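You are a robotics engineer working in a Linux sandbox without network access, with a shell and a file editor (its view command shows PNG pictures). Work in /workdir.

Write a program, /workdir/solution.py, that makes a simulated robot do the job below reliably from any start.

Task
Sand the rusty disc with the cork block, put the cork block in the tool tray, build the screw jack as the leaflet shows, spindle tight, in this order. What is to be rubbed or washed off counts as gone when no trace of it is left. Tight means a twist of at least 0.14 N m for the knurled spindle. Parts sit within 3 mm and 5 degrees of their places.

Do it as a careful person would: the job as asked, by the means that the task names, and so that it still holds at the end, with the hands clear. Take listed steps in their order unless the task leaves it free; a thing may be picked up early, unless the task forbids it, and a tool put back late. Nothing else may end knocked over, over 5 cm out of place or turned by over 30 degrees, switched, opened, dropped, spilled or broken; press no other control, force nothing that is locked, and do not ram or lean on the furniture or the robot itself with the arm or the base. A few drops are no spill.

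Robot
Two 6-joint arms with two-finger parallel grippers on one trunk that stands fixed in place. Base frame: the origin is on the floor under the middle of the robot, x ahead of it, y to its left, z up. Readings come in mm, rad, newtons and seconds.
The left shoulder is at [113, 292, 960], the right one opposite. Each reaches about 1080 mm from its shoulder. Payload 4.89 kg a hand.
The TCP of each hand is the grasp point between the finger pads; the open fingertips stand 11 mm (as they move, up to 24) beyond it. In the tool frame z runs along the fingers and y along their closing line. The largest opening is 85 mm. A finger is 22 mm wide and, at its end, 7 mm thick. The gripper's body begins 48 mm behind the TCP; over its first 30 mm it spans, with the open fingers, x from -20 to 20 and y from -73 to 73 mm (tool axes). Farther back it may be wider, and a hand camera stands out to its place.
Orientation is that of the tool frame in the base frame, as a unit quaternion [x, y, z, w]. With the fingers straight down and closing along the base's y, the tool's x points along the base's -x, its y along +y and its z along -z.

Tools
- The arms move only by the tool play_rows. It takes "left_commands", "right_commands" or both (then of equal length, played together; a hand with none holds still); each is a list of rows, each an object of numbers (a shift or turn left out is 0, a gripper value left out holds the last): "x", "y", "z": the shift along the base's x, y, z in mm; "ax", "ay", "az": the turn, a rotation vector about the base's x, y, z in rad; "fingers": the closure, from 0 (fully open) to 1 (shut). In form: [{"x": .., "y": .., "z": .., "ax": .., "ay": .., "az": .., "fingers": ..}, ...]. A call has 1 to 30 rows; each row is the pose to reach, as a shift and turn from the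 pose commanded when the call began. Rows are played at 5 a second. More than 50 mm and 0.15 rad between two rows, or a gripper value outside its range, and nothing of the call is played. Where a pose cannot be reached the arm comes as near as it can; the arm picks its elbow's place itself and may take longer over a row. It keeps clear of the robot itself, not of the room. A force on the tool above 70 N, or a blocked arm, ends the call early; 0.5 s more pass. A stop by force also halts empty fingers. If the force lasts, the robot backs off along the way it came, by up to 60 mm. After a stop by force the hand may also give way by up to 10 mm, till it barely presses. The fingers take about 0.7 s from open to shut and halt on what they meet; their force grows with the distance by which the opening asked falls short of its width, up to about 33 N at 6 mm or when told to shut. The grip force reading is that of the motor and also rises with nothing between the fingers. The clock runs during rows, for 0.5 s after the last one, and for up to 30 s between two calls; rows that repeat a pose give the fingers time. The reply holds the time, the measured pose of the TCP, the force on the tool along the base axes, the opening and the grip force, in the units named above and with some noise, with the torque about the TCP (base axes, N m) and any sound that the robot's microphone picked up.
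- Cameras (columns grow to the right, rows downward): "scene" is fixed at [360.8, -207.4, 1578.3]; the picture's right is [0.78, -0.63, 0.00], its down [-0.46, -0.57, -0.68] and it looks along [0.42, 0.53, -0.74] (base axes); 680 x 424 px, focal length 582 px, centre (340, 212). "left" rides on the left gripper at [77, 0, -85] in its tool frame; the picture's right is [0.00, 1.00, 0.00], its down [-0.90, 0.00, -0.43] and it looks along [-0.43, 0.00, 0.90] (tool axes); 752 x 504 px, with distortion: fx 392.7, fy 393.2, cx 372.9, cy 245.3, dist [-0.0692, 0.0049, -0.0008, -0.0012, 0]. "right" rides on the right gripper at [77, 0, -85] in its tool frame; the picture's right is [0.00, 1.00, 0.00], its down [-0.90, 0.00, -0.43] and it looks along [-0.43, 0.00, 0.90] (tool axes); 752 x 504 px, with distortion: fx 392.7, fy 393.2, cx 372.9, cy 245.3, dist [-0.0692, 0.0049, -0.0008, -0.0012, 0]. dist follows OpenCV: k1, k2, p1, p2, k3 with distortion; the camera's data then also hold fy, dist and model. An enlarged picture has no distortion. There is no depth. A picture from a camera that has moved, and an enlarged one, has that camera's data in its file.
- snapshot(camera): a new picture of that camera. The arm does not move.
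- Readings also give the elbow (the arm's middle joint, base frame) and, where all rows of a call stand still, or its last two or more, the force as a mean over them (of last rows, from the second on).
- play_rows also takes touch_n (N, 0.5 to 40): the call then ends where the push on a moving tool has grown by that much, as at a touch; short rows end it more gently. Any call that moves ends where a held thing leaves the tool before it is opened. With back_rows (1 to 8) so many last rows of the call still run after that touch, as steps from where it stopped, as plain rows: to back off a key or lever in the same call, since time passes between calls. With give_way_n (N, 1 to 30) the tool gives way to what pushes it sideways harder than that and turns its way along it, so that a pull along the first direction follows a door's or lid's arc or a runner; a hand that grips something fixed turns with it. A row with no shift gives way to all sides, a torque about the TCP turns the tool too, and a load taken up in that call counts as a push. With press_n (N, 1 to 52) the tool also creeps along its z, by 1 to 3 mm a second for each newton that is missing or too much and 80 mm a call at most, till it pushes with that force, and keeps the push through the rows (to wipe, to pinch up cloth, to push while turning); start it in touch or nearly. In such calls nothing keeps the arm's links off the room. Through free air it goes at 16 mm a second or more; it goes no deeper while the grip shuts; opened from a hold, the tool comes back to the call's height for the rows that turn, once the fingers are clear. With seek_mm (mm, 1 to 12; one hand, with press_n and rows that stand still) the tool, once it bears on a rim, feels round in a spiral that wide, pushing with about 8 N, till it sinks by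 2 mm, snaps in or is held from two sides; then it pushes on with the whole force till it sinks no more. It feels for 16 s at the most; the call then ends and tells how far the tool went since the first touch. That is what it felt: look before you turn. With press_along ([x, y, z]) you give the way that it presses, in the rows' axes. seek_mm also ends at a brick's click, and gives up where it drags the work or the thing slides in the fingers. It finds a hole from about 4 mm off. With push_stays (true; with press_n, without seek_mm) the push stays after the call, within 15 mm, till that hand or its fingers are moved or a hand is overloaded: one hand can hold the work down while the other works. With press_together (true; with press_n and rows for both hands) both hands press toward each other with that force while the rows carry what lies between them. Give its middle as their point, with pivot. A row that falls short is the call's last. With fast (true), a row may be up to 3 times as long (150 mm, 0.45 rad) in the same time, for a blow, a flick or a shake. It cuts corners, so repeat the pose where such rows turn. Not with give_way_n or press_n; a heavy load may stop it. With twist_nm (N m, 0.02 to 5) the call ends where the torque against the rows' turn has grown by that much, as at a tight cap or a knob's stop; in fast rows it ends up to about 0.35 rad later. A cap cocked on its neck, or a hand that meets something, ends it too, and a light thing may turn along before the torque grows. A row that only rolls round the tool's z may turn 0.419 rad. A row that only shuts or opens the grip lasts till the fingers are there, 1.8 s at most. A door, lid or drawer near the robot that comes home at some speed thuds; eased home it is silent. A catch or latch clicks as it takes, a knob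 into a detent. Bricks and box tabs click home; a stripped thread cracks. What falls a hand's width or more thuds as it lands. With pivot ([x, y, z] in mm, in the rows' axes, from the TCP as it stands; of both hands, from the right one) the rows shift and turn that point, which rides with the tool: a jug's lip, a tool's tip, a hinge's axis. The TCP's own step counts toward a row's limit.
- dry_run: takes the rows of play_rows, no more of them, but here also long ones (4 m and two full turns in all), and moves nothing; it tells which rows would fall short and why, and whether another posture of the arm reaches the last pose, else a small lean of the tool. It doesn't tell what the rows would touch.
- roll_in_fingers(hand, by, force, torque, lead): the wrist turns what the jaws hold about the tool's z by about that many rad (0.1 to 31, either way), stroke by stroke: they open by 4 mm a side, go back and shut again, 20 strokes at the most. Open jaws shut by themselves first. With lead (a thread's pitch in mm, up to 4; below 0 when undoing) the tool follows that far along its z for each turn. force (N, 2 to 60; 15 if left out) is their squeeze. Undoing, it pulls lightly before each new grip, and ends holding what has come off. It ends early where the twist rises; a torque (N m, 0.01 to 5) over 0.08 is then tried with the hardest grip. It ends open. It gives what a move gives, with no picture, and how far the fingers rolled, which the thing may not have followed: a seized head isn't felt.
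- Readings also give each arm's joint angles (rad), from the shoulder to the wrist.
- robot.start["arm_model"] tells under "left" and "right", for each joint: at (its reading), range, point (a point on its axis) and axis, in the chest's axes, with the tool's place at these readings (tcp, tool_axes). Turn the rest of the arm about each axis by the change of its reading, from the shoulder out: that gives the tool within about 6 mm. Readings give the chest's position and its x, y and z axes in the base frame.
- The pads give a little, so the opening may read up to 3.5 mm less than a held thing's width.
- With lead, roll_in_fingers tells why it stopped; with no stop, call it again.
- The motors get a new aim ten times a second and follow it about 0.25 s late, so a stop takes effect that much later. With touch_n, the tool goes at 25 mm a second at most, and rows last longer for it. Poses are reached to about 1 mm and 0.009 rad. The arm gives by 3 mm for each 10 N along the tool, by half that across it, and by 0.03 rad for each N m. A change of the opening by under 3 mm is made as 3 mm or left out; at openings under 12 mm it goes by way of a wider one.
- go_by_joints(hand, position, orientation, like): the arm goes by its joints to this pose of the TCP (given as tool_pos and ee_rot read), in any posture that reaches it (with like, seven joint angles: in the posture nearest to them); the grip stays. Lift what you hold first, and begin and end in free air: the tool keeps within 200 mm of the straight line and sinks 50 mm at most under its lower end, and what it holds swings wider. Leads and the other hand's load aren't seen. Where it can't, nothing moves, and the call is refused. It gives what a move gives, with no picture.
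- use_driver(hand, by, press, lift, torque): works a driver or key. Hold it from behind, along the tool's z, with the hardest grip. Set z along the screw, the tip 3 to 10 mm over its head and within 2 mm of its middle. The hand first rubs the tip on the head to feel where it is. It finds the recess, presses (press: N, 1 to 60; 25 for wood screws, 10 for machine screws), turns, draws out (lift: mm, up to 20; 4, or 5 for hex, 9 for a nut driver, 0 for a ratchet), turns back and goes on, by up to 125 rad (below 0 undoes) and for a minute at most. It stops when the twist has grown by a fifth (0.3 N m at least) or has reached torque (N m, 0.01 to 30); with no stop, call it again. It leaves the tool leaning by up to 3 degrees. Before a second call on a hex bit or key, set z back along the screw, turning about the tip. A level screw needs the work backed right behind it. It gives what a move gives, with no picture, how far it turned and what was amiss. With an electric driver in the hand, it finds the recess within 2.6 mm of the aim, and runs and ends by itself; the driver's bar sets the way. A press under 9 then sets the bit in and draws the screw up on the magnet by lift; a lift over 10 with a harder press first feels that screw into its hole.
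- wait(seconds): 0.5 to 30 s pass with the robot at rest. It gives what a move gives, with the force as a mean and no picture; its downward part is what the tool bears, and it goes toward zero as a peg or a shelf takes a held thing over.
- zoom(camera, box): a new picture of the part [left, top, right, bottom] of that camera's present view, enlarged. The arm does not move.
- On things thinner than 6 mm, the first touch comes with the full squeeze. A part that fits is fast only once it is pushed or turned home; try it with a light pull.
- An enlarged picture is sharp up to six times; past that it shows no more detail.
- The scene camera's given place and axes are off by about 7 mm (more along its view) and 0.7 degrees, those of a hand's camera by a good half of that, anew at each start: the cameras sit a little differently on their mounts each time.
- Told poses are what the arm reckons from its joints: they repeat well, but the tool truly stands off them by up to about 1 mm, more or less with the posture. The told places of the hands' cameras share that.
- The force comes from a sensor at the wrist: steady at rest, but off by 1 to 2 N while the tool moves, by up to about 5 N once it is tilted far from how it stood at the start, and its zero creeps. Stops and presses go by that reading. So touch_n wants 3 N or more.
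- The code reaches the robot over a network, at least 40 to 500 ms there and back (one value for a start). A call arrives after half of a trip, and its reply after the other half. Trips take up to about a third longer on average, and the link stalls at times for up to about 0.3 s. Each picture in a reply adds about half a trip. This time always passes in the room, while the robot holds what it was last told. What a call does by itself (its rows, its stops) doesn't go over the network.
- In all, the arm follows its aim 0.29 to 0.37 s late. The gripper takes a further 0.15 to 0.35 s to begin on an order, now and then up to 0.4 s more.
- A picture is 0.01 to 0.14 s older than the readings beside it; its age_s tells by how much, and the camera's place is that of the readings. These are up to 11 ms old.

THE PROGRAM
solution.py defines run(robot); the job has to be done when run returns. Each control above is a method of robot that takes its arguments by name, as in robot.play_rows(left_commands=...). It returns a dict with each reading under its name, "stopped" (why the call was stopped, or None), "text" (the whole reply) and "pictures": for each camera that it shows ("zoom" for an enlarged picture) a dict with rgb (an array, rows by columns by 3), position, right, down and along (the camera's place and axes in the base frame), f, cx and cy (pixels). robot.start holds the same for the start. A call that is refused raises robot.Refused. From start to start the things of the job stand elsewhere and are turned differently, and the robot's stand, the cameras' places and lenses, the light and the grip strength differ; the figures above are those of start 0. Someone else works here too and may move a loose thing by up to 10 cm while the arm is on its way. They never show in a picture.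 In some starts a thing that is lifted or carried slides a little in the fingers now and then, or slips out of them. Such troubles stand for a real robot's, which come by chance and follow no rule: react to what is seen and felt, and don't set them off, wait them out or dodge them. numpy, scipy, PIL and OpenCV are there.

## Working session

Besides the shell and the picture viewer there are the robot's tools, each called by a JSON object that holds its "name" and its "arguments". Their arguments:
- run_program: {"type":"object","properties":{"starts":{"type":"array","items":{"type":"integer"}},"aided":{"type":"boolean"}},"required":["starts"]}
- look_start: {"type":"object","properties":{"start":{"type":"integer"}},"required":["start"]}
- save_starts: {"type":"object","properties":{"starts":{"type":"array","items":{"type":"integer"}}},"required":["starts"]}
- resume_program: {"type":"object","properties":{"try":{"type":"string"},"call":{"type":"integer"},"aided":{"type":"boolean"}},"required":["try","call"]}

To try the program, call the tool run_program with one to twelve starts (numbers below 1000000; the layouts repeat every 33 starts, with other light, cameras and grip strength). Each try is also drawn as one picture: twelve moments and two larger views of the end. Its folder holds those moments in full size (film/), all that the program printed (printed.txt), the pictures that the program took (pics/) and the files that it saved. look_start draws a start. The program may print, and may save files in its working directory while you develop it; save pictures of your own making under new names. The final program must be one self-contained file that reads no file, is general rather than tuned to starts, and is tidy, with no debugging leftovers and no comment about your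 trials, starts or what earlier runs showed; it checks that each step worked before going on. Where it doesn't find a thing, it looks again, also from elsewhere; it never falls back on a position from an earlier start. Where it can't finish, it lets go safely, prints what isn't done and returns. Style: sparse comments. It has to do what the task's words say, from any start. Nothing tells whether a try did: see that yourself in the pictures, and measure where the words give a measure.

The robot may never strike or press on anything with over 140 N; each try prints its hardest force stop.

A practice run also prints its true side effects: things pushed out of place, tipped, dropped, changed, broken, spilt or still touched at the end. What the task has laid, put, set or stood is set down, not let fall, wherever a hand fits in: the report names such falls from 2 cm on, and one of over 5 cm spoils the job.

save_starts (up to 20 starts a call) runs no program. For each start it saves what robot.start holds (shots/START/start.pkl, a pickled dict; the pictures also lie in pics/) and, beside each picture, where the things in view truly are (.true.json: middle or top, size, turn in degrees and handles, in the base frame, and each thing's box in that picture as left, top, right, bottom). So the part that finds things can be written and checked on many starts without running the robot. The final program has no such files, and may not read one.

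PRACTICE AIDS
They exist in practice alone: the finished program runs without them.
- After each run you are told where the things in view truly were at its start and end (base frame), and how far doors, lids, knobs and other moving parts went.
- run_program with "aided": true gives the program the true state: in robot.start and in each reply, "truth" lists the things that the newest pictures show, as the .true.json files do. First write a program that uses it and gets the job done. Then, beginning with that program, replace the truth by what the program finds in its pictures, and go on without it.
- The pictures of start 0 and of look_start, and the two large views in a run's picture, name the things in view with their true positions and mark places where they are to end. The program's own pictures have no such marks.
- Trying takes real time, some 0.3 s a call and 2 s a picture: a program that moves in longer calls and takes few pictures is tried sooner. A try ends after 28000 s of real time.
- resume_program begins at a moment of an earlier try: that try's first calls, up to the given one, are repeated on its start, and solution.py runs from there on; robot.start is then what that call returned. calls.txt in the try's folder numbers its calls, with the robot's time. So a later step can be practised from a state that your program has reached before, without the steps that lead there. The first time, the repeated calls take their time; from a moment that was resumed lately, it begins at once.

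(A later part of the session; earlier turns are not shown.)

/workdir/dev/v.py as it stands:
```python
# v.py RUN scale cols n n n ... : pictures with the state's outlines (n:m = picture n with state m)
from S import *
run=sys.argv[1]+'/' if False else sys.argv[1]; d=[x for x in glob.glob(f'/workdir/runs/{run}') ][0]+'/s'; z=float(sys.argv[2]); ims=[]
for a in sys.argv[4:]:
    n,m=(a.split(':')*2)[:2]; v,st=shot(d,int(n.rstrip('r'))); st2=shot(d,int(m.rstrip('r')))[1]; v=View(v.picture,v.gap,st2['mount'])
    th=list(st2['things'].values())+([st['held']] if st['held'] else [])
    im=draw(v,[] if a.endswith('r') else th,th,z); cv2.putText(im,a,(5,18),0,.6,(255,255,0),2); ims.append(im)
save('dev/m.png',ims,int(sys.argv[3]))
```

{"name": "run_program", "arguments": {"starts": [22,25,28,30,4,5,6,7,9,10]}}

```text
start 22: the program ran to its end; ended at 458 s after 196 calls; force stops 0; side effects: none; picture: runs/018_start22/film.png
truly, at the start (base frame, mm): cork block middle [679.0, 273.0, 756.0], turned 33.0 degrees; rusty disc middle [805.0, 275.0, 763.0], turned 0.0 degrees; tool tray top [703.0, 152.0, 744.0], turned -82.0 degrees; thrust ring middle [754.0, 587.0, 773.0], turned -75.0 degrees; jack saddle middle [665.0, 653.0, 754.0], turned -30.0 degrees; knurled spindle middle [666.0, 415.0, 760.0], turned -128.0 degrees; vice screw bar middle [430.0, 685.0, 846.0], turned to 0.0 degrees (shut 0.0, open 200.0); vice jaw middle [430.0, 760.0, 870.0], slid to 0.0 (shut 0.0, open 80.0); tool tray middle [703.0, 152.0, 747.0], turned -82.0 degrees
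truly, at the end (base frame, mm): cork block middle [702.0, 152.0, 760.0], turned 8.0 degrees; rusty disc middle [820.0, 410.0, 871.0], turned 15.0 degrees; tool tray top [703.0, 152.0, 744.0], turned -82.0 degrees; thrust ring middle [820.0, 410.0, 838.0], turned -90.0 degrees; jack saddle middle [820.0, 410.0, 857.0], turned -75.0 degrees; knurled spindle middle [820.0, 410.0, 826.0], turned -119.0 degrees; jack leaflet middle [974.0, 373.0, 873.0], turned -96.0 degrees; top tool cabinet drawer middle [769.0, -300.0, 872.0], slid to 0.0 (shut 0.0, open 375.0); tool tray middle [703.0, 152.0, 747.0], turned -82.0 degrees
truly, parts that move: vice screw bar turns from 0 (shut) to 200 (open) degrees: 0 at the start, 0 to 0 on the way, 0 at the end; vice jaw slides from 0 (shut) to 80 (open) mm: 0 at the start, 0 to 0 on the way, 0 at the end; top tool cabinet drawer slides from 0 (shut) to 375 (open) mm: 0 at the start, 0 to 0 on the way, 0 at the end; bottom left small parts cabinet drawer slides from 0 (shut) to 125 (open) mm: 0 at the start, 0 to 0 on the way, 0 at the end
The job is done.

start 25: the program ran to its end; ended at 613 s after 216 calls; force stops 0; side effects: none; picture: runs/018_start25/film.png
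truly, at the start (base frame, mm): cork block middle [756.0, 173.0, 756.0], turned 137.0 degrees; rusty disc middle [855.0, 125.0, 763.0], turned 0.0 degrees; tool tray top [783.0, 9.0, 744.0], turned -103.0 degrees; thrust ring middle [775.0, 430.0, 773.0], turned -90.0 degrees; jack saddle middle [750.0, 313.0, 754.0], turned -23.0 degrees; knurled spindle middle [807.0, 500.0, 760.0], turned -130.0 degrees; vice screw bar middle [480.0, 535.0, 846.0], turned to 0.0 degrees (shut 0.0, open 200.0); vice jaw middle [480.0, 610.0, 870.0], slid to 0.0 (shut 0.0, open 80.0); tool tray middle [783.0, 9.0, 747.0], turned -103.0 degrees
truly, at the end (base frame, mm): cork block middle [786.0, 8.0, 760.0], turned -13.0 degrees; rusty disc middle [870.0, 259.0, 871.0], turned 9.0 degrees; tool tray top [784.0, 9.0, 744.0], turned -103.0 degrees; thrust ring middle [870.0, 260.0, 838.0], turned -90.0 degrees; jack saddle middle [870.0, 260.0, 857.0], turned -53.0 degrees; knurled spindle middle [870.0, 260.0, 826.0], turned -143.0 degrees; jack leaflet middle [1024.0, 289.0, 873.0], turned -85.0 degrees; tool tray middle [784.0, 9.0, 747.0], turned -103.0 degrees
truly, parts that move: vice screw bar turns from 0 (shut) to 200 (open) degrees: 0 at the start, 0 to 0 on the way, 0 at the end; vice jaw slides from 0 (shut) to 80 (open) mm: 0 at the start, 0 to 0 on the way, 0 at the end
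Trying again: the disc does not sit in its place
Trying again: the fingers did not close on the disc
The job is done.

start 28: the program ran to its end; ended at 567 s after 222 calls; force stops 0; side effects: none; picture: runs/018_start28/film.png
truly, at the start (base frame, mm): cork block middle [684.0, 178.0, 756.0], turned -174.0 degrees; rusty disc middle [805.0, 175.0, 763.0], turned 0.0 degrees; tool tray top [760.0, 54.0, 744.0], turned -86.0 degrees; thrust ring middle [769.0, 478.0, 773.0], turned -95.0 degrees; jack saddle middle [715.0, 604.0, 754.0], turned 67.0 degrees; knurled spindle middle [697.0, 350.0, 760.0], turned -96.0 degrees; vice screw bar middle [430.0, 585.0, 846.0], turned to 0.0 degrees (shut 0.0, open 200.0); vice jaw middle [430.0, 660.0, 870.0], slid to 0.0 (shut 0.0, open 80.0); tool tray middle [760.0, 54.0, 747.0], turned -86.0 degrees
truly, at the end (base frame, mm): cork block middle [759.0, 54.0, 760.0], turned -175.0 degrees; rusty disc middle [820.0, 310.0, 871.0], turned 10.0 degrees; tool tray top [760.0, 54.0, 744.0], turned -86.0 degrees; thrust ring middle [820.0, 310.0, 838.0], turned -110.0 degrees; jack saddle middle [820.0, 310.0, 857.0], turned 24.0 degrees; knurled spindle middle [820.0, 310.0, 826.0], turned -146.0 degrees; jack leaflet middle [975.0, 264.0, 873.0], turned -94.0 degrees; tool tray middle [760.0, 54.0, 747.0], turned -86.0 degrees; top tool cabinet drawer middle [769.0, -400.0, 872.0], slid to 0.0 (shut 0.0, open 375.0)
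truly, parts that move: vice screw bar turns from 0 (shut) to 200 (open) degrees: 0 at the start, 0 to 0 on the way, 0 at the end; vice jaw slides from 0 (shut) to 80 (open) mm: 0 at the start, 0 to 0 on the way, 0 at the end; top tool cabinet drawer slides from 0 (shut) to 375 (open) mm: 0 at the start, 0 to 0 on the way, 0 at the end
Trying again: the disc does not sit in its place
The job is done.

start 30: the program ran to its end; ended at 576 s after 252 calls; force stops 0; side effects: none; picture: runs/018_start30/film.png
truly, at the start (base frame, mm): cork block middle [736.0, 303.0, 756.0], turned -97.0 degrees; rusty disc middle [805.0, 175.0, 763.0], turned 0.0 degrees; tool tray top [807.0, 80.0, 744.0], turned -93.0 degrees; thrust ring middle [753.0, 467.0, 773.0], turned -91.0 degrees; jack saddle middle [656.0, 297.0, 754.0], turned -83.0 degrees; knurled spindle middle [745.0, 570.0, 760.0], turned 49.0 degrees; vice screw bar middle [430.0, 585.0, 846.0], turned to 0.0 degrees (shut 0.0, open 200.0); vice jaw middle [430.0, 660.0, 870.0], slid to 0.0 (shut 0.0, open 80.0); tool tray middle [807.0, 80.0, 747.0], turned -93.0 degrees; top tool cabinet drawer middle [769.0, -400.0, 872.0], slid to 0.0 (shut 0.0, open 375.0)
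truly, at the end (base frame, mm): cork block middle [807.0, 80.0, 760.0], turned 177.0 degrees; rusty disc middle [821.0, 310.0, 871.0], turned 10.0 degrees; tool tray top [807.0, 80.0, 744.0], turned -93.0 degrees; thrust ring middle [820.0, 310.0, 838.0], turned -85.0 degrees; jack saddle middle [820.0, 310.0, 857.0], turned -97.0 degrees; knurled spindle middle [820.0, 310.0, 826.0], turned 67.0 degrees; jack leaflet middle [991.0, 278.0, 873.0], turned -88.0 degrees; tool tray middle [807.0, 80.0, 747.0], turned -93.0 degrees; top tool cabinet drawer middle [769.0, -400.0, 872.0], slid to 0.0 (shut 0.0, open 375.0)
truly, parts that move: vice screw bar turns from 0 (shut) to 200 (open) degrees: 0 at the start, 0 to 0 on the way, 0 at the end; vice jaw slides from 0 (shut) to 80 (open) mm: 0 at the start, 0 to 0 on the way, 0 at the end; top tool cabinet drawer slides from 0 (shut) to 375 (open) mm: 0 at the start, 0 to 0 on the way, 0 at the end; bottom left small parts cabinet drawer slides from 0 (shut) to 125 (open) mm: 0 at the start, 0 to 0 on the way, 0 at the end; middle left small parts cabinet drawer slides from 0 (shut) to 125 (open) mm: 0 at the start, 0 to 0 on the way, 0 at the end
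Trying again: the disc does not sit in its place
The job is done.

start 4: the program ran to its end; ended at 535 s after 221 calls; force stops 0; side effects: none; picture: runs/018_start4/film.png
truly, at the start (base frame, mm): cork block middle [766.0, 352.0, 756.0], turned 109.0 degrees; rusty disc middle [905.0, 175.0, 763.0], turned 0.0 degrees; tool tray top [794.0, 59.0, 744.0], turned -88.0 degrees; thrust ring middle [825.0, 480.0, 773.0], turned -90.0 degrees; jack saddle middle [806.0, 168.0, 754.0], turned -17.0 degrees; knurled spindle middle [955.0, 431.0, 762.0], turned -168.0 degrees; vice screw bar middle [530.0, 585.0, 846.0], turned to 0.0 degrees (shut 0.0, open 200.0); vice jaw middle [530.0, 660.0, 870.0], slid to 0.0 (shut 0.0, open 80.0); tool tray middle [794.0, 59.0, 747.0], turned -88.0 degrees
truly, at the end (base frame, mm): cork block middle [793.0, 59.0, 760.0], turned 2.0 degrees; rusty disc middle [920.0, 309.0, 871.0], turned 27.0 degrees; tool tray top [794.0, 59.0, 744.0], turned -88.0 degrees; thrust ring middle [920.0, 310.0, 838.0], turned -120.0 degrees; jack saddle middle [920.0, 310.0, 857.0], turned -32.0 degrees; knurled spindle middle [920.0, 310.0, 826.0], turned 98.0 degrees; jack leaflet middle [1093.0, 289.0, 873.0], turned -91.0 degrees; tool tray middle [794.0, 59.0, 747.0], turned -88.0 degrees; vice screw bar middle [530.0, 585.0, 846.0], turned to 0.0 degrees (shut 0.0, open 200.0)
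truly, parts that move: vice screw bar turns from 0 (shut) to 200 (open) degrees: 0 at the start, 0 to 0 on the way, 0 at the end; vice jaw slides from 0 (shut) to 80 (open) mm: 0 at the start, 0 to 0 on the way, 0 at the end
Trying again: the disc does not sit in its place
The job is done.

start 5: the program ran to its end; ended at 563 s after 204 calls; force stops 0; side effects: none; picture: runs/018_start5/film.png
truly, at the start (base frame, mm): cork block middle [783.0, 377.0, 756.0], turned -81.0 degrees; rusty disc middle [855.0, 275.0, 763.0], turned 0.0 degrees; tool tray top [794.0, 167.0, 744.0], turned -84.0 degrees; thrust ring middle [870.0, 576.0, 773.0], turned -95.0 degrees; jack saddle middle [761.0, 485.0, 754.0], turned 99.0 degrees; knurled spindle middle [668.0, 517.0, 760.0], turned 153.0 degrees; vice screw bar middle [480.0, 685.0, 846.0], turned to 0.0 degrees (shut 0.0, open 200.0); vice jaw middle [480.0, 760.0, 870.0], slid to 0.0 (shut 0.0, open 80.0); tool tray middle [794.0, 167.0, 747.0], turned -84.0 degrees; top tool cabinet drawer middle [819.0, -300.0, 872.0], slid to 0.0 (shut 0.0, open 375.0)
truly, at the end (base frame, mm): cork block middle [792.0, 165.0, 760.0], turned -174.0 degrees; rusty disc middle [871.0, 410.0, 871.0], turned -1.0 degrees; tool tray top [794.0, 167.0, 744.0], turned -84.0 degrees; thrust ring middle [870.0, 410.0, 838.0], turned -109.0 degrees; jack saddle middle [870.0, 410.0, 857.0], turned 70.0 degrees; knurled spindle middle [870.0, 410.0, 826.0], turned -116.0 degrees; jack leaflet middle [1029.0, 365.0, 873.0], turned -90.0 degrees; tool tray middle [794.0, 167.0, 747.0], turned -84.0 degrees; top tool cabinet drawer middle [819.0, -300.0, 872.0], slid to 0.0 (shut 0.0, open 375.0)
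truly, parts that move: vice screw bar turns from 0 (shut) to 200 (open) degrees: 0 at the start, 0 to 0 on the way, 0 at the end; vice jaw slides from 0 (shut) to 80 (open) mm: 0 at the start, 0 to 0 on the way, 0 at the end; top tool cabinet drawer slides from 0 (shut) to 375 (open) mm: 0 at the start, 0 to 0 on the way, 0 at the end; middle left small parts cabinet drawer slides from 0 (shut) to 125 (open) mm: 0 at the start, 0 to 0 on the way, 0 at the end; bottom left small parts cabinet drawer slides from 0 (shut) to 125 (open) mm: 0 at the start, 0 to 0 on the way, 0 at the end
The job is done.

start 6: the program ran to its end; ended at 550 s after 225 calls; force stops 0; side effects: none; picture: runs/018_start6/film.png
truly, at the start (base frame, mm): cork block middle [658.0, 353.0, 756.0], turned -78.0 degrees; rusty disc middle [805.0, 175.0, 763.0], turned 0.0 degrees; tool tray top [750.0, 57.0, 744.0], turned -102.0 degrees; thrust ring middle [725.0, 480.0, 773.0], turned -90.0 degrees; jack saddle middle [748.0, 372.0, 754.0], turned -59.0 degrees; knurled spindle middle [785.0, 551.0, 760.0], turned 57.0 degrees; vice screw bar middle [430.0, 585.0, 846.0], turned to 0.0 degrees (shut 0.0, open 200.0); vice jaw middle [430.0, 660.0, 870.0], slid to 0.0 (shut 0.0, open 80.0); tool tray middle [750.0, 57.0, 747.0], turned -102.0 degrees; top tool cabinet drawer middle [769.0, -400.0, 872.0], slid to 0.0 (shut 0.0, open 375.0)
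truly, at the end (base frame, mm): cork block middle [749.0, 57.0, 760.0], turned 168.0 degrees; rusty disc middle [820.0, 311.0, 871.0], turned 15.0 degrees; tool tray top [750.0, 57.0, 744.0], turned -102.0 degrees; jack saddle middle [820.0, 310.0, 857.0], turned -58.0 degrees; knurled spindle middle [820.0, 310.0, 826.0], turned 63.0 degrees; jack leaflet middle [975.0, 230.0, 873.0], turned -91.0 degrees; tool tray middle [750.0, 57.0, 747.0], turned -102.0 degrees; top tool cabinet drawer middle [769.0, -400.0, 872.0], slid to 0.0 (shut 0.0, open 375.0)
truly, parts that move: vice screw bar turns from 0 (shut) to 200 (open) degrees: 0 at the start, 0 to 0 on the way, 0 at the end; vice jaw slides from 0 (shut) to 80 (open) mm: 0 at the start, 0 to 0 on the way, 0 at the end; top tool cabinet drawer slides from 0 (shut) to 375 (open) mm: 0 at the start, 0 to 0 on the way, 0 at the end
The job is done.

start 7: the program ran to its end; ended at 658 s after 306 calls; force stops 0; side effects: none; picture: runs/018_start7/film.png
truly, at the start (base frame, mm): cork block middle [689.0, 248.0, 756.0], turned -54.0 degrees; rusty disc middle [805.0, 175.0, 763.0], turned 0.0 degrees; tool tray top [703.0, 107.0, 744.0], turned -177.0 degrees; thrust ring middle [750.0, 491.0, 773.0], turned -95.0 degrees; jack saddle middle [685.0, 389.0, 754.0], turned -16.0 degrees; knurled spindle middle [788.0, 417.0, 760.0], turned 4.0 degrees; vice screw bar middle [430.0, 585.0, 846.0], turned to 0.0 degrees (shut 0.0, open 200.0); vice jaw middle [430.0, 660.0, 870.0], slid to 0.0 (shut 0.0, open 80.0); tool tray middle [703.0, 107.0, 747.0], turned -177.0 degrees
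truly, at the end (base frame, mm): cork block middle [703.0, 106.0, 760.0], turned -87.0 degrees; rusty disc middle [820.0, 310.0, 871.0], turned 11.0 degrees; tool tray top [703.0, 107.0, 744.0], turned -177.0 degrees; thrust ring middle [820.0, 310.0, 838.0], turned -129.0 degrees; jack saddle middle [820.0, 310.0, 857.0], turned -46.0 degrees; knurled spindle middle [820.0, 310.0, 826.0], turned -94.0 degrees; jack leaflet middle [976.0, 347.0, 873.0], turned -93.0 degrees; tool tray middle [703.0, 107.0, 747.0], turned -177.0 degrees; top tool cabinet drawer middle [769.0, -400.0, 872.0], slid to 0.0 (shut 0.0, open 375.0)
truly, parts that move: vice screw bar turns from 0 (shut) to 200 (open) degrees: 0 at the start, 0 to 0 on the way, 0 at the end; vice jaw slides from 0 (shut) to 80 (open) mm: 0 at the start, 0 to 0 on the way, 0 at the end; top tool cabinet drawer slides from 0 (shut) to 375 (open) mm: 0 at the start, 0 to 0 on the way, 0 at the end
Trying again: the spindle does not stand in the body
Trying again: the disc does not sit in its place
The job is done.

start 9: the program ran to its end; ended at 470 s after 197 calls; force stops 0; side effects: none; picture: runs/018_start9/film.png
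truly, at the start (base frame, mm): cork block middle [715.0, 296.0, 756.0], turned -75.0 degrees; rusty disc middle [855.0, 175.0, 763.0], turned 0.0 degrees; tool tray top [738.0, 151.0, 744.0], turned -89.0 degrees; thrust ring middle [775.0, 480.0, 773.0], turned -90.0 degrees; jack saddle middle [867.0, 575.0, 754.0], turned -107.0 degrees; knurled spindle middle [749.0, 397.0, 760.0], turned 134.0 degrees; vice screw bar middle [480.0, 585.0, 846.0], turned to 0.0 degrees (shut 0.0, open 200.0); vice jaw middle [480.0, 660.0, 870.0], slid to 0.0 (shut 0.0, open 80.0); tool tray middle [738.0, 151.0, 747.0], turned -89.0 degrees
truly, at the end (base frame, mm): cork block middle [737.0, 154.0, 760.0], turned -179.0 degrees; rusty disc middle [870.0, 310.0, 871.0], turned 15.0 degrees; tool tray top [738.0, 151.0, 744.0], turned -89.0 degrees; thrust ring middle [870.0, 310.0, 838.0], turned -121.0 degrees; jack saddle middle [870.0, 310.0, 857.0], turned -130.0 degrees; knurled spindle middle [870.0, 310.0, 826.0], turned -148.0 degrees; jack leaflet middle [1022.0, 274.0, 873.0], turned -90.0 degrees; tool tray middle [738.0, 151.0, 747.0], turned -89.0 degrees; vice screw bar middle [480.0, 585.0, 846.0], turned to 0.0 degrees (shut 0.0, open 200.0); top tool cabinet drawer middle [819.0, -400.0, 872.0], slid to 0.0 (shut 0.0, open 375.0)
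truly, parts that move: vice screw bar turns from 0 (shut) to 200 (open) degrees: 0 at the start, 0 to 0 on the way, 0 at the end; vice jaw slides from 0 (shut) to 80 (open) mm: 0 at the start, 0 to 0 on the way, 0 at the end; top tool cabinet drawer slides from 0 (shut) to 375 (open) mm: 0 at the start, 0 to 0 on the way, 0 at the end
The job is done.

start 10: the program ran to its end; ended at 564 s after 247 calls; force stops 0; side effects: none; picture: runs/018_start10/film.png
truly, at the start (base frame, mm): cork block middle [741.0, 183.0, 756.0], turned -91.0 degrees; rusty disc middle [855.0, 175.0, 763.0], turned 0.0 degrees; tool tray top [822.0, 59.0, 744.0], turned -99.0 degrees; thrust ring middle [775.0, 480.0, 773.0], turned -90.0 degrees; jack saddle middle [798.0, 378.0, 754.0], turned 155.0 degrees; knurled spindle middle [855.0, 538.0, 760.0], turned -153.0 degrees; vice screw bar middle [480.0, 585.0, 846.0], turned to 0.0 degrees (shut 0.0, open 200.0); vice jaw middle [480.0, 660.0, 870.0], slid to 0.0 (shut 0.0, open 80.0); tool tray middle [822.0, 59.0, 747.0], turned -99.0 degrees
truly, at the end (base frame, mm): cork block middle [821.0, 59.0, 760.0], turned 171.0 degrees; rusty disc middle [869.0, 310.0, 871.0], turned -3.0 degrees; tool tray top [822.0, 59.0, 744.0], turned -99.0 degrees; thrust ring middle [870.0, 310.0, 838.0], turned -120.0 degrees; jack saddle middle [870.0, 310.0, 857.0], turned 175.0 degrees; knurled spindle middle [870.0, 310.0, 826.0], turned -142.0 degrees; jack leaflet middle [1039.0, 373.0, 873.0], turned -90.0 degrees; tool tray middle [822.0, 59.0, 747.0], turned -99.0 degrees; vice screw bar middle [480.0, 585.0, 846.0], turned to 0.0 degrees (shut 0.0, open 200.0); top tool cabinet drawer middle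 [819.0, -400.0, 872.0], slid to 0.0 (shut 0.0, open 375.0)
truly, parts that move: vice screw bar turns from 0 (shut) to 200 (open) degrees: 0 at the start, 0 to 0 on the way, 0 at the end; vice jaw slides from 0 (shut) to 80 (open) mm: 0 at the start, 0 to 0 on the way, 0 at the end; top tool cabinet drawer slides from 0 (shut) to 375 (open) mm: 0 at the start, 0 to 0 on the way, 0 at the end; bottom left small parts cabinet drawer slides from 0 (shut) to 125 (open) mm: 0 at the start, 0 to 0 on the way, 0 at the end
Trying again: the disc does not sit in its place
The job is done.
```

```bash
cd /workdir/runs && for r in 018_start*; do echo == $r; sed -n '/done put the saddle/,/done lay/p' $r/log.txt | grep -E "pick|inhand|touch|seated|update saddle" | grep -v "seated? disc \[ *-1[0-9]" | uniq -f1 | cut -c1-150; done; echo; sed -n '/done put the block/,/done screw/p' 018_start7/log.txt | cut -c1-190 | grep -v "update \(tray\|block\|ring\|disc\|saddle\)"
```

```text
== 018_start10
[187] pick disc cost 0.00 gap 66 z [ 0.  0. -1.] at [854.   174.1  762.31] [-0. -0.  1.]
[196] inhand disc 0.75 [0.29 0.59 0.39] [-1.37 -0.58  0.58] -1.75
[198] inhand disc 0.73 [0.04 0.56 0.07] [-0.36 -0.83 -0.08] -0.21
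[198] update saddle 0.78 [ 0.16 -0.11  0.01]
[203] touch [0.37 0.04 1.43] [0.1 0.5 1.2]
[209] seated? disc [ 1.   -0.71  2.74] 7.24
[211] pick disc cost 0.80 gap 66 z [-0.02  0.09 -1.  ] at [870.93 308.42 872.06] [-0.02  0.1   0.99]
[220] inhand disc 0.72 [0.49 0.89 1.06] [-0.25  0.11  2.62] -4.84
[222] inhand disc 0.80 [0.26 0.22 0.26] [ 0.62 -0.29 -1.  ] 1.17
[222] update saddle 0.74 [-0.34  0.38  0.01]
[227] touch [-0.06  0.2  -2.71] [-0.9  0.1  1.9]
[233] seated? disc [-0.63  0.12  0.03] 0.00
== 018_start22
[160] pick disc cost 0.00 gap 66 z [-0. -0. -1.] at [805.03 276.3  762.26] [0. 0. 1.]
[169] inhand disc 0.73 [0.06 0.32 0.46] [0.24 0.15 0.51] -2.09
[171] inhand disc 0.76 [0.08 0.37 0.16] [0.66 0.13 0.06] -0.64
[171] update saddle 0.80 [ 0.12  0.23 -0.02]
[176] touch [ 0.32 -0.13 -0.61] [ 0.5 -0.4  0.7]
[182] seated? disc [-0.7   0.19  0.38] 0.00
== 018_start25
[161] pick disc cost 0.00 gap 66 z [-0. -0. -1.] at [854.13 125.66 763.1 ] [0. 0. 1.]
[170] inhand disc 0.74 [0.03 0.19 0.33] [-0.13  0.16 -0.25] -1.50
[172] inhand disc 0.76 [0.25 0.35 0.39] [-0.28 -0.15  1.23] -1.78
[172] update saddle 0.78 [ 0.42 -0.05  0.01]
[177] touch [-0.2  -0.38  0.47] [0.3 0.5 0.9]
[183] seated? disc [ 0.06 -0.3   2.34] 10.21
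[185] pick disc cost 0.80 gap 66 z [-0.03  0.03 -1.  ] at [870.38 259.87 872.88] [-0.12  0.11  0.99]
[201] seated? disc [ 0.11 -0.8   0.15] 0.00
== 018_start28
[162] pick disc cost 0.00 gap 66 z [-0.  0. -1.] at [806.17 175.4  762.32] [ 0. -0.  1.]
[171] inhand disc 0.70 [0.17 0.27 0.26] [-0.52  0.41  0.59] -1.17
[173] inhand disc 0.76 [0.1  0.08 0.27] [-0.17 -0.03  0.44] -1.20
[173] update saddle 0.85 [ 0.26 -0.02 -0.  ]
[178] touch [-0.04 -0.25  0.02] [-0.5  0.2  0.8]
[184] seated? disc [ 0.24 -0.06  3.06] 9.97
[186] pick disc cost 0.80 gap 66 z [-0.03  0.03 -1.  ] at [820.23 311.04 872.87] [-0.12  0.1   0.99]
[195] inhand disc 0.68 [1.79 1.66 0.31] [-2.74 -0.01  8.03] -1.44
[197] inhand disc 0.76 [0.18 0.19 0.24] [ 0.7   0.1  -0.47] 1.08
[197] update saddle 0.79 [-0.1   0.18 -0.03]
[202] touch [ 0.41 -0.09 -5.93] [-0.6  0.2  1. ]
[208] seated? disc [-0.15 -0.14 -0.18] 0.00
== 018_start30
[192] pick disc cost 0.00 gap 66 z [ 0. -0. -1.] at [805.22 176.23 762.48] [-0.  0.  1.]
[201] inhand disc 0.72 [0.15 0.2  0.34] [-0.21 -0.19  0.68] -1.53
[203] inhand disc 0.72 [0.17 0.07 0.4 ] [-0.36  0.    0.66] -1.78
[203] update saddle 0.83 [-0.04  0.08 -0.02]
[208] touch [ 0.6  -0.06 -0.23] [-0.3  0.   0.3]
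[214] seated? disc [0.51 0.14 2.47] 9.18
[216] pick disc cost 0.80 gap 66 z [-0.03 -0.04 -1.  ] at [820.73 310.39 871.95] [-0.09 -0.12  0.99]
[225] inhand disc 0.64 [0.41 1.15 1.64] [ 0.3  -0.06  2.58] 7.50
[227] inhand disc 0.73 [0.12 0.35 0.11] [ 0.3  -0.57 -0.43] 0.52
[227] update saddle 0.81 [ 0.25 -0.28 -0.03]
[232] touch [ 0.38  0.13 -3.36] [-0.7 -1.   0.2]
[238] seated? disc [0.38 0.01 0.04] 0.00
== 018_start4
[161] pick disc cost 0.00 gap 66 z [ 0. -0. -1.] at [903.79 174.97 761.38] [-0.  0.  1.]
[170] inhand disc 0.69 [0.1  0.26 0.39] [ 0.   -0.24  0.57] -1.81
[172] inhand disc 0.79 [0.07 0.11 0.29] [-0.04  0.    0.34] -1.35
[172] update saddle 0.79 [-0.02  0.24  0.  ]
[177] touch [-0.03 -0.06  0.12] [-0.2  0.7  1.6]
[183] seated? disc [0.28 0.02 2.44] 10.88
[185] pick disc cost 0.80 gap 66 z [-0.01 -0.02 -1.  ] at [920.03 308.69 871.12] [-0.08 -0.16  0.98]
[194] inhand disc 0.68 [0.63 0.78 1.79] [-0.78  0.13  3.  ] 8.21
[196] inhand disc 0.73 [0.06 0.15 0.06] [ 0.04 -0.2  -0.28] -0.24
[196] update saddle 0.76 [0.16 0.28 0.02]
[201] touch [-0.12 -0.48 -3.76] [-0.1  0.4  2.2]
[207] seated? disc [-0.54 -0.65  0.57] 0.00
== 018_start5
[168] pick disc cost 0.00 gap 66 z [ 0.  0. -1.] at [854.49 275.37 762.17] [-0. -0.  1.]
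[177] inhand disc 0.66 [0.14 0.3  0.36] [0.   0.03 0.79] -1.62
[179] inhand disc 0.74 [0.04 0.52 0.21] [0.54 0.09 0.65] -0.96
[179] update saddle 0.74 [-0.05 -0.05  0.03]
[184] touch [ 0.45  0.37 -0.28] [ 0.2 -0.3  0.1]
[190] seated? disc [ 0.33  0.16 -0.19] 0.00
== 018_start6
[189] pick disc cost 0.00 gap 66 z [ 0. -0. -1.] at [805.   176.34 763.28] [-0.  0.  1.]
[198] inhand disc 0.70 [0.16 0.3  0.33] [-0.3   0.42  0.69] -1.51
[200] inhand disc 0.76 [0.06 0.24 0.24] [0.05 0.26 0.39] -1.10
[200] update saddle 0.78 [-0.05  0.12 -0.07]
[205] touch [-0.06 -0.52 -0.77] [ 0.4 -0.6  1.2]
[211] seated? disc [-0.27  0.53  0.3 ] 0.00
== 018_start7
[246] pick disc cost 0.00 gap 66 z [-0.  0. -1.] at [804.27 176.17 761.87] [ 0. -0.  1.]
[255] inhand disc 0.70 [0.16 0.2  0.35] [-0.56 -0.29  0.45] -1.59
[257] inhand disc 0.75 [0.04 0.21 0.14] [-0.23 -0.28  0.02] -0.61
[257] update saddle 0.84 [ 0.06 -0.36 -0.01]
[262] touch [ 0.17 -0.13  0.13] [0.2 0.3 0.8]
[268] seated? disc [-0.25 -0.58  2.96] 11.18
[270] pick disc cost 0.80 gap 66 z [-0.02  0.   -1.  ] at [819.77 309.88 872.66] [-0.18  0.03  0.98]
[279] inhand disc 0.65 [0.81 1.12 2.08] [-0.88 -0.01  3.96] 9.51
[281] inhand disc 0.75 [0.03 0.21 0.06] [-0.17 -0.13 -0.28] -0.24
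[281] update saddle 0.85 [ 0.12 -0.14 -0.07]
[286] touch [ 0.17  0.16 -3.86] [-0.3 -0.2  1. ]
[292] seated? disc [-0.16  0.08 -0.09] 0.00
== 018_start9
[161] pick disc cost 0.00 gap 66 z [ 0.  0. -1.] at [853.89 176.69 761.94] [-0. -0.  1.]
[170] inhand disc 0.70 [0.16 0.2  0.43] [-0.31  0.26  0.66] -1.96
[172] inhand disc 0.79 [0.   0.17 0.27] [0.09 0.25 0.05] -1.25
[172] update saddle 0.79 [-0.08  0.32  0.07]
[177] touch [-0.08 -0.02 -0.16] [ 0.5 -0.4  0.6]
[183] seated? disc [-0.42 -0.62  0.27] 0.00

[74] done put the block in the tray
[76] update spindle 0.60 [ 1.07  1.28 -0.09]
[76] pick spindle cost 0.50 gap 32 z [ 0.06 -0.5  -0.87] at [790.48 417.28 759.78] [-1.   -0.07 -0.02]
[85] inhand spindle 0.69 [0.03 0.18 1.04] [ 0.11 -0.17  0.25] 4.70
[87] inhand spindle 0.69 [0.06 0.16 0.05] [-0.    0.17  0.34] -0.20
[87] lower spindle shift [0. 0. 0.] z [-0.04  0.07 -1.  ]
[92] touch [-0.43  0.2   0.14] [-0.5 -0.6 -1.8]
[98] examine spindle 0.64 [683.41 280.63 758.52] [-0.78  0.28 -0.66] [-1.    0.   -0.02]
[101] update spindle 0.72 [ 0.22  0.58 -0.07]
[101] pick spindle cost 0.04 gap 56 z [ 0.62  0.38 -0.69] at [683.63 281.22 758.45] [-0.86 -0.52 -0.02]
[110] inhand spindle 0.74 [0.09 0.17 0.19] [-0.13 -0.23  0.39] 0.78
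[112] inhand spindle 0.78 [0.04 0.4  0.32] [ 0.58 -0.18  0.25] 1.45
[112] update body 0.90 [ 0.12 -0.71  0.18]
[112] lower spindle shift [ 0.11 -0.7   0.18] z [-0.18 -0.68 -0.71]
[117] touch [ 0.   -0.4   8.64] [ 1.9  0.8 -2.4]
[118] seek [ 0.1  -1.2   3.14] [1.6 0.7 0.5]
[124] examine spindle 0.02 [820.69 308.55 827.23] [  0.79   0.33 -15.  ] [ 0.04 -0.11  0.99]
[126] find spindle 0.48 [803.4  189.33 788.23] [-0.02 -0.06  1.  ]
[130] examine spindle 0.21 [798.32 179.49 779.62] [-5.08 -9.85 -8.61] [-0.91  0.    0.41]
[136] find spindle 0.26 [795.21 186.82 790.8 ] [-0.01  0.05  1.  ]
[140] examine spindle 0.20 [800.16 173.06 779.38] [  4.95 -13.75 -11.42] [-0.86 -0.01 -0.51]
[142] find spindle 0.10 [588.37 262.38 758.44] [-0.91 -0.01 -0.41]
[144] find spindle 0.47 [784.37 182.37 778.48] [-0.86  0.   -0.51]
[148] examine spindle 0.27 [798.77 179.72 774.26] [14.4  -2.65 -4.23] [-0.86 -0.    0.51]
[150] find spindle 0.37 [870.42 336.05 763.62] [-0.93  0.01  0.36]
[154] examine spindle 0.09 [880.8  350.48 757.81] [10.38 14.43 -5.81] [-0.91 -0.    0.41]
[156] find spindle 0.62 [749.58 384.86 756.94] [-1.    0.    0.02]
[160] examine spindle 0.52 [749.03 385.42 759.14] [-0.54  0.56  2.2 ] [-1.    0.    0.03]
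[160] PRINT Trying again: the spindle does not stand in the body
[162] update spindle 0.65 [-0.85 -0.22 -0.  ]
[162] pick spindle cost 0.30 gap 56 z [-0.56  0.19 -0.81] at [748.19 385.2  759.14] [ 0.95 -0.32 -0.01]
[171] inhand spindle 0.69 [0.05 0.15 0.04] [-0.04  0.09 -0.3 ] 0.14
[173] inhand spindle 0.63 [0.32 2.57 0.41] [ 4.1  -0.08  1.48] 1.89
[173] update body 0.83 [0.4  0.89 0.41]
[173] lower spindle shift [1.03 1.42 4.33] z [ 0.7   0.41 -0.58]
[178] touch [ 0.63 -0.04  0.31] [-3.4  1.9 -0.7]
[184] examine spindle 0.76 [819.85 309.98 839.13] [-1.01 -0.46 -0.52] [ 0.01 -0.    1.  ]
[190] roll None 16.75 [ -0.14  -0.47 -10.  ]
[191] roll the twist at the wrist rose to the torque asked for 8.10 [ -0.34  -0.67 -14.5 ]
[196] examine spindle 0.85 [820.   310.2  822.55] [-0.24 -0.27 -2.32] [0. 0. 1.]
[196] seated? spindle [-0.27 -0.32 -1.09] 0.00
[196] done screw the spindle in tight
```

```bash
cd /workdir/runs && grep -h "seek_mm" 01[678]_start*/trace.txt | sed 's/.*\[\(.\)stopped/stopped/; s/; the commanded.*//' | cut -c1-200 | sort | uniq -c; sed -n '/^\[113\]/,/^\[121\]/p' 018_start7/trace.txt | cut -c1-330;  grep -h "seek_mm" 017_start21/trace.txt | cut -c1-400; cd ..; python3 dev/v.py 018_start7 0.7 2 112 122r 173 268
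```

```text
      1 [121] play_rows {'left_commands': 4, 'press_n': 9, 'seek_mm': 3, 'press_along': [0, 0, -1]} cpu 37 259.1 [823.1, 316.1, 847.0] [20.9, -5.1, -2.1] [0.41, 0.22, -0.09] 39.5 
      1 [189] play_rows {'left_commands': 4, 'press_n': 9, 'seek_mm': 3, 'press_along': [0, 0, -1]} cpu 39 541.0 [820.0, 312.6, 893.3] [1.1, -1.5, 5.9] [0.06, -0.07, -0.01] 49.9 
      1 [198] play_rows {'left_commands': 4, 'press_n': 9, 'seek_mm': 3, 'press_along': [0, 0, -1]} cpu 40 570.8 [822.9, 310.6, 893.1] [-2.7, 2.1, 6.1] [0.11, -0.16, 0.03] 49.9 
      1 [207] play_rows {'left_commands': 4, 'press_n': 9, 'seek_mm': 3, 'press_along': [0, 0, -1]} cpu 40 600.4 [820.2, 309.1, 893.5] [2.8, 1.6, 6.9] [-0.04, -0.06, 0.01] 49.9 
      1 [216] play_rows {'left_commands': 4, 'press_n': 9, 'seek_mm': 3, 'press_along': [0, 0, -1]} cpu 40 629.9 [816.2, 310.7, 893.5] [0.1, -3.6, 7.7] [-0.01, 0.11, 0.04] 49.9 
      1 [220] play_rows {'left_commands': 4, 'press_n': 9, 'seek_mm': 3, 'press_along': [0, 0, -1]} cpu 43 582.6 [820.3, 310.5, 892.0] [-2.8, 0.0, 6.9] [-0.08, 0.2, 0.02] 50.2 
      1 [225] play_rows {'left_commands': 4, 'press_n': 9, 'seek_mm': 3, 'press_along': [0, 0, -1]} cpu 40 659.6 [816.3, 310.8, 893.2] [-2.3, -0.3, 5.6] [-0.05, 0.02, -0.02] 49.9 
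      1 [237] play_rows {'left_commands': 4, 'press_n': 9, 'seek_mm': 3, 'press_along': [0, 0, -1]} cpu 47 682.8 [864.0, 266.9, 894.3] [1.4, 0.8, 6.2] [-0.44, 0.16, 0.01] 49.9 
      1 [262] play_rows {'left_commands': 4, 'press_n': 9, 'seek_mm': 3, 'press_along': [0, 0, -1]} cpu 48 737.4 [862.6, 264.3, 894.0] [0.6, -3.9, 7.3] [-0.03, 0.02, -0.03] 49.9 
      1 [271] play_rows {'left_commands': 4, 'press_n': 9, 'seek_mm': 3, 'press_along': [0, 0, -1]} cpu 48 759.5 [862.7, 264.9, 894.1] [-2.5, -5.1, 9.0] [-0.05, 0.05, 0.01] 49.9 
      1 [280] play_rows {'left_commands': 4, 'press_n': 9, 'seek_mm': 3, 'press_along': [0, 0, -1]} cpu 48 781.0 [860.5, 261.5, 893.5] [1.4, -3.1, 7.4] [-0.14, 0.13, 0.02] 49.9 
      1 [94] play_rows {'left_commands': 4, 'press_n': 9, 'seek_mm': 3, 'press_along': [0, 0, -1]} cpu 37 216.9 [810.0, 254.0, 844.9] [-0.1, 9.2, 7.5] [0.03, -0.15, 0.15] 39.6 
     19 stopped in row 4 (left hand): it sank and bears again, or is held from two sides
      2 stopped in row 4 (right hand): it sank and bears again, or is held from two sides
[113] play_rows {'left_commands': 6, 'touch_n': 6} cpu 36 226.8 [822.4, 317.0, 859.8] [1.8, 1.1, -1.4] [-0.05, 0.18, -0.18] 39.1 
[114] play_rows {'left_commands': 2} cpu 36 227.9 [821.1, 317.4, 860.1] [1.9, 1.1, -2.1] [-0.1, 0.2, -0.18] 39.1 
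[115] play_rows {'left_commands': 2} cpu 36 229.0 [821.1, 316.6, 859.6] [1.4, 0.4, -2.1] [-0.04, 0.16, -0.15] 39.1 
[116] play_rows {'left_commands': 2} cpu 36 230.1 [822.1, 316.5, 860.1] [1.5, 1.0, -2.0] [-0.1, 0.17, -0.15] 39.1 
[117] play_rows {'left_commands': 14, 'touch_n': 5} cpu 36 231.8 [821.8, 316.5, 856.6] [1.9, 0.8, -2.4] [-0.09, 0.2, -0.21] 39.1 ["stopped in row 6 (left hand): the force on the tool changed by as much as was asked; the commanded pose now lies on the row's line, as far along as the tool got"]
[117] touch [ 0.   -0.4   8.64] [ 1.9  0.8 -2.4]
[118] play_rows {'left_commands': 4, 'press_n': 9, 'seek_mm': 3, 'press_along': [0, 0, -1]} cpu 36 234.3 [821.9, 315.7, 851.1] [1.6, 0.7, 0.5] [-0.13, 0.15, -0.15] 39.1 ['stopped in row 4 (left hand): it sank and bears again, or is held from two sides; the commanded pose is now the measured one']
[118] seek [ 0.1  -1.2   3.14] [1.6 0.7 0.5]
[119] play_rows {'left_commands': 4} cpu 36 236.2 [821.9, 315.7, 851.1] [1.6, 0.8, 0.0] [-0.08, 0.18, -0.17] 52.4 
[120] play_rows {'left_commands': 6} cpu 36 238.1 [831.6, 350.7, 885.3] [1.3, 1.3, -0.8] [-0.2, 0.14, -0.14] 52.4 
[121] play_rows {'left_commands': 8} cpu 37 240.5 [819.6, 307.7, 941.7] [0.4, -0.6, 0.6] [0.07, 0.05, -0.02] 85.2 
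[139] play_rows {'left_commands': 4, 'press_n': 9, 'seek_mm': 3, 'press_along': [0, 0, -1]} cpu 46 295.6 [865.9, 255.7, 850.2] [0.2, 0.2, 1.2] [0.02, 0.03, 0.05] 39.1 ['stopped in row 4 (left hand): it sank and bears again, or is held from two sides; the commanded pose is now the measured one']
[208] play_rows {'left_commands': 4, 'press_n': 9, 'seek_mm': 3, 'press_along': [0, 0, -1]} cpu 49 544.2 [869.6, 260.4, 871.7] [-0.9, -0.3, 0.2] [-0.03, 0.03, 0.0] 57.8 ['stopped in row 4 (left hand): it sank and bears again, or is held from two sides; the commanded pose is now the measured one']
```

View /workdir/dev/m.png

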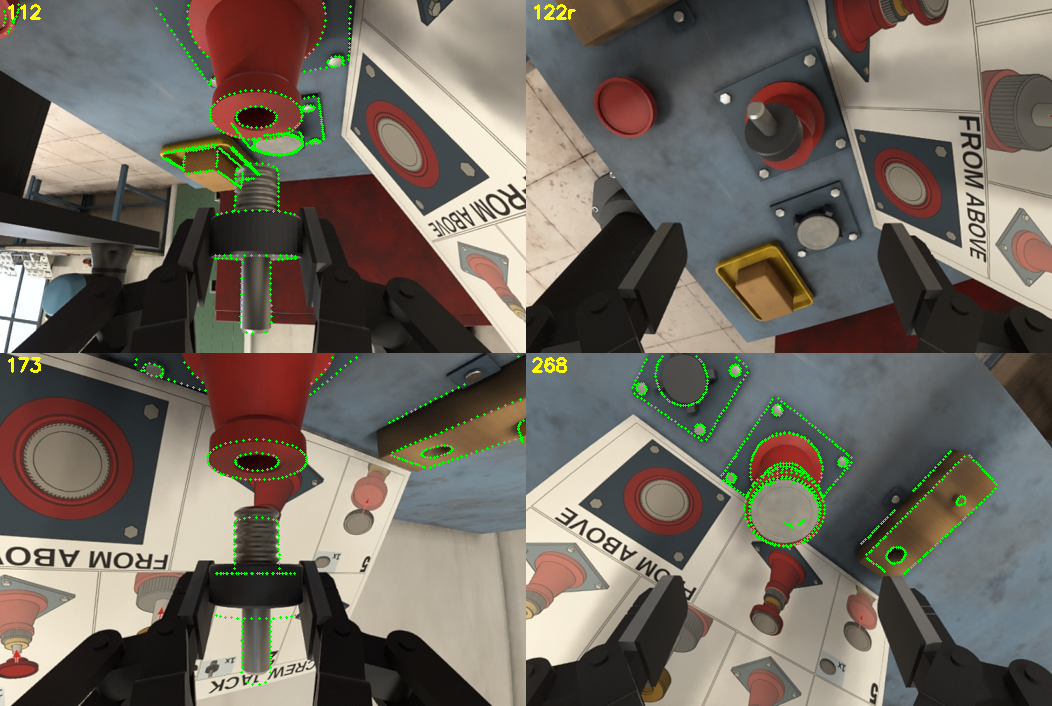

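```bash
cd /workdir; python3 dev/v.py 018_start7 0.6 2 124r 126r; sed -n '/^\[121\]/,/^\[126\]/p' runs/018_start7/trace.txt | cut -c1-200; sed -n 118,127p runs/018_start7/calls.txt
```

```text
[121] play_rows {'left_commands': 8} cpu 37 240.5 [819.6, 307.7, 941.7] [0.4, -0.6, 0.6] [0.07, 0.05, -0.02] 85.2 
[122] snapshot {'camera': 'left'} cpu 37 
[123] play_rows {'left_commands': 19} cpu 37 245.2 [820.1, 308.0, 941.7] [0.4, 0.0, -0.1] [-0.01, 0.05, -0.01] 85.2 
[124] snapshot {'camera': 'left'} cpu 37 
[124] examine spindle 0.02 [820.69 308.55 827.23] [  0.79   0.33 -15.  ] [ 0.04 -0.11  0.99]
[125] play_rows {'left_commands': 6} cpu 37 247.8 [846.7, 314.0, 981.1] [-0.2, -1.3, 0.6] [0.19, -0.04, -0.05] 85.2 
[126] snapshot {'camera': 'left'} cpu 37 
118 234.3 s play_rows
119 236.2 s play_rows
120 238.1 s play_rows
121 240.5 s play_rows
122 240.6 s snapshot
123 245.2 s play_rows
124 245.3 s snapshot
125 247.8 s play_rows
126 247.8 s snapshot
127 250.7 s play_rows
```

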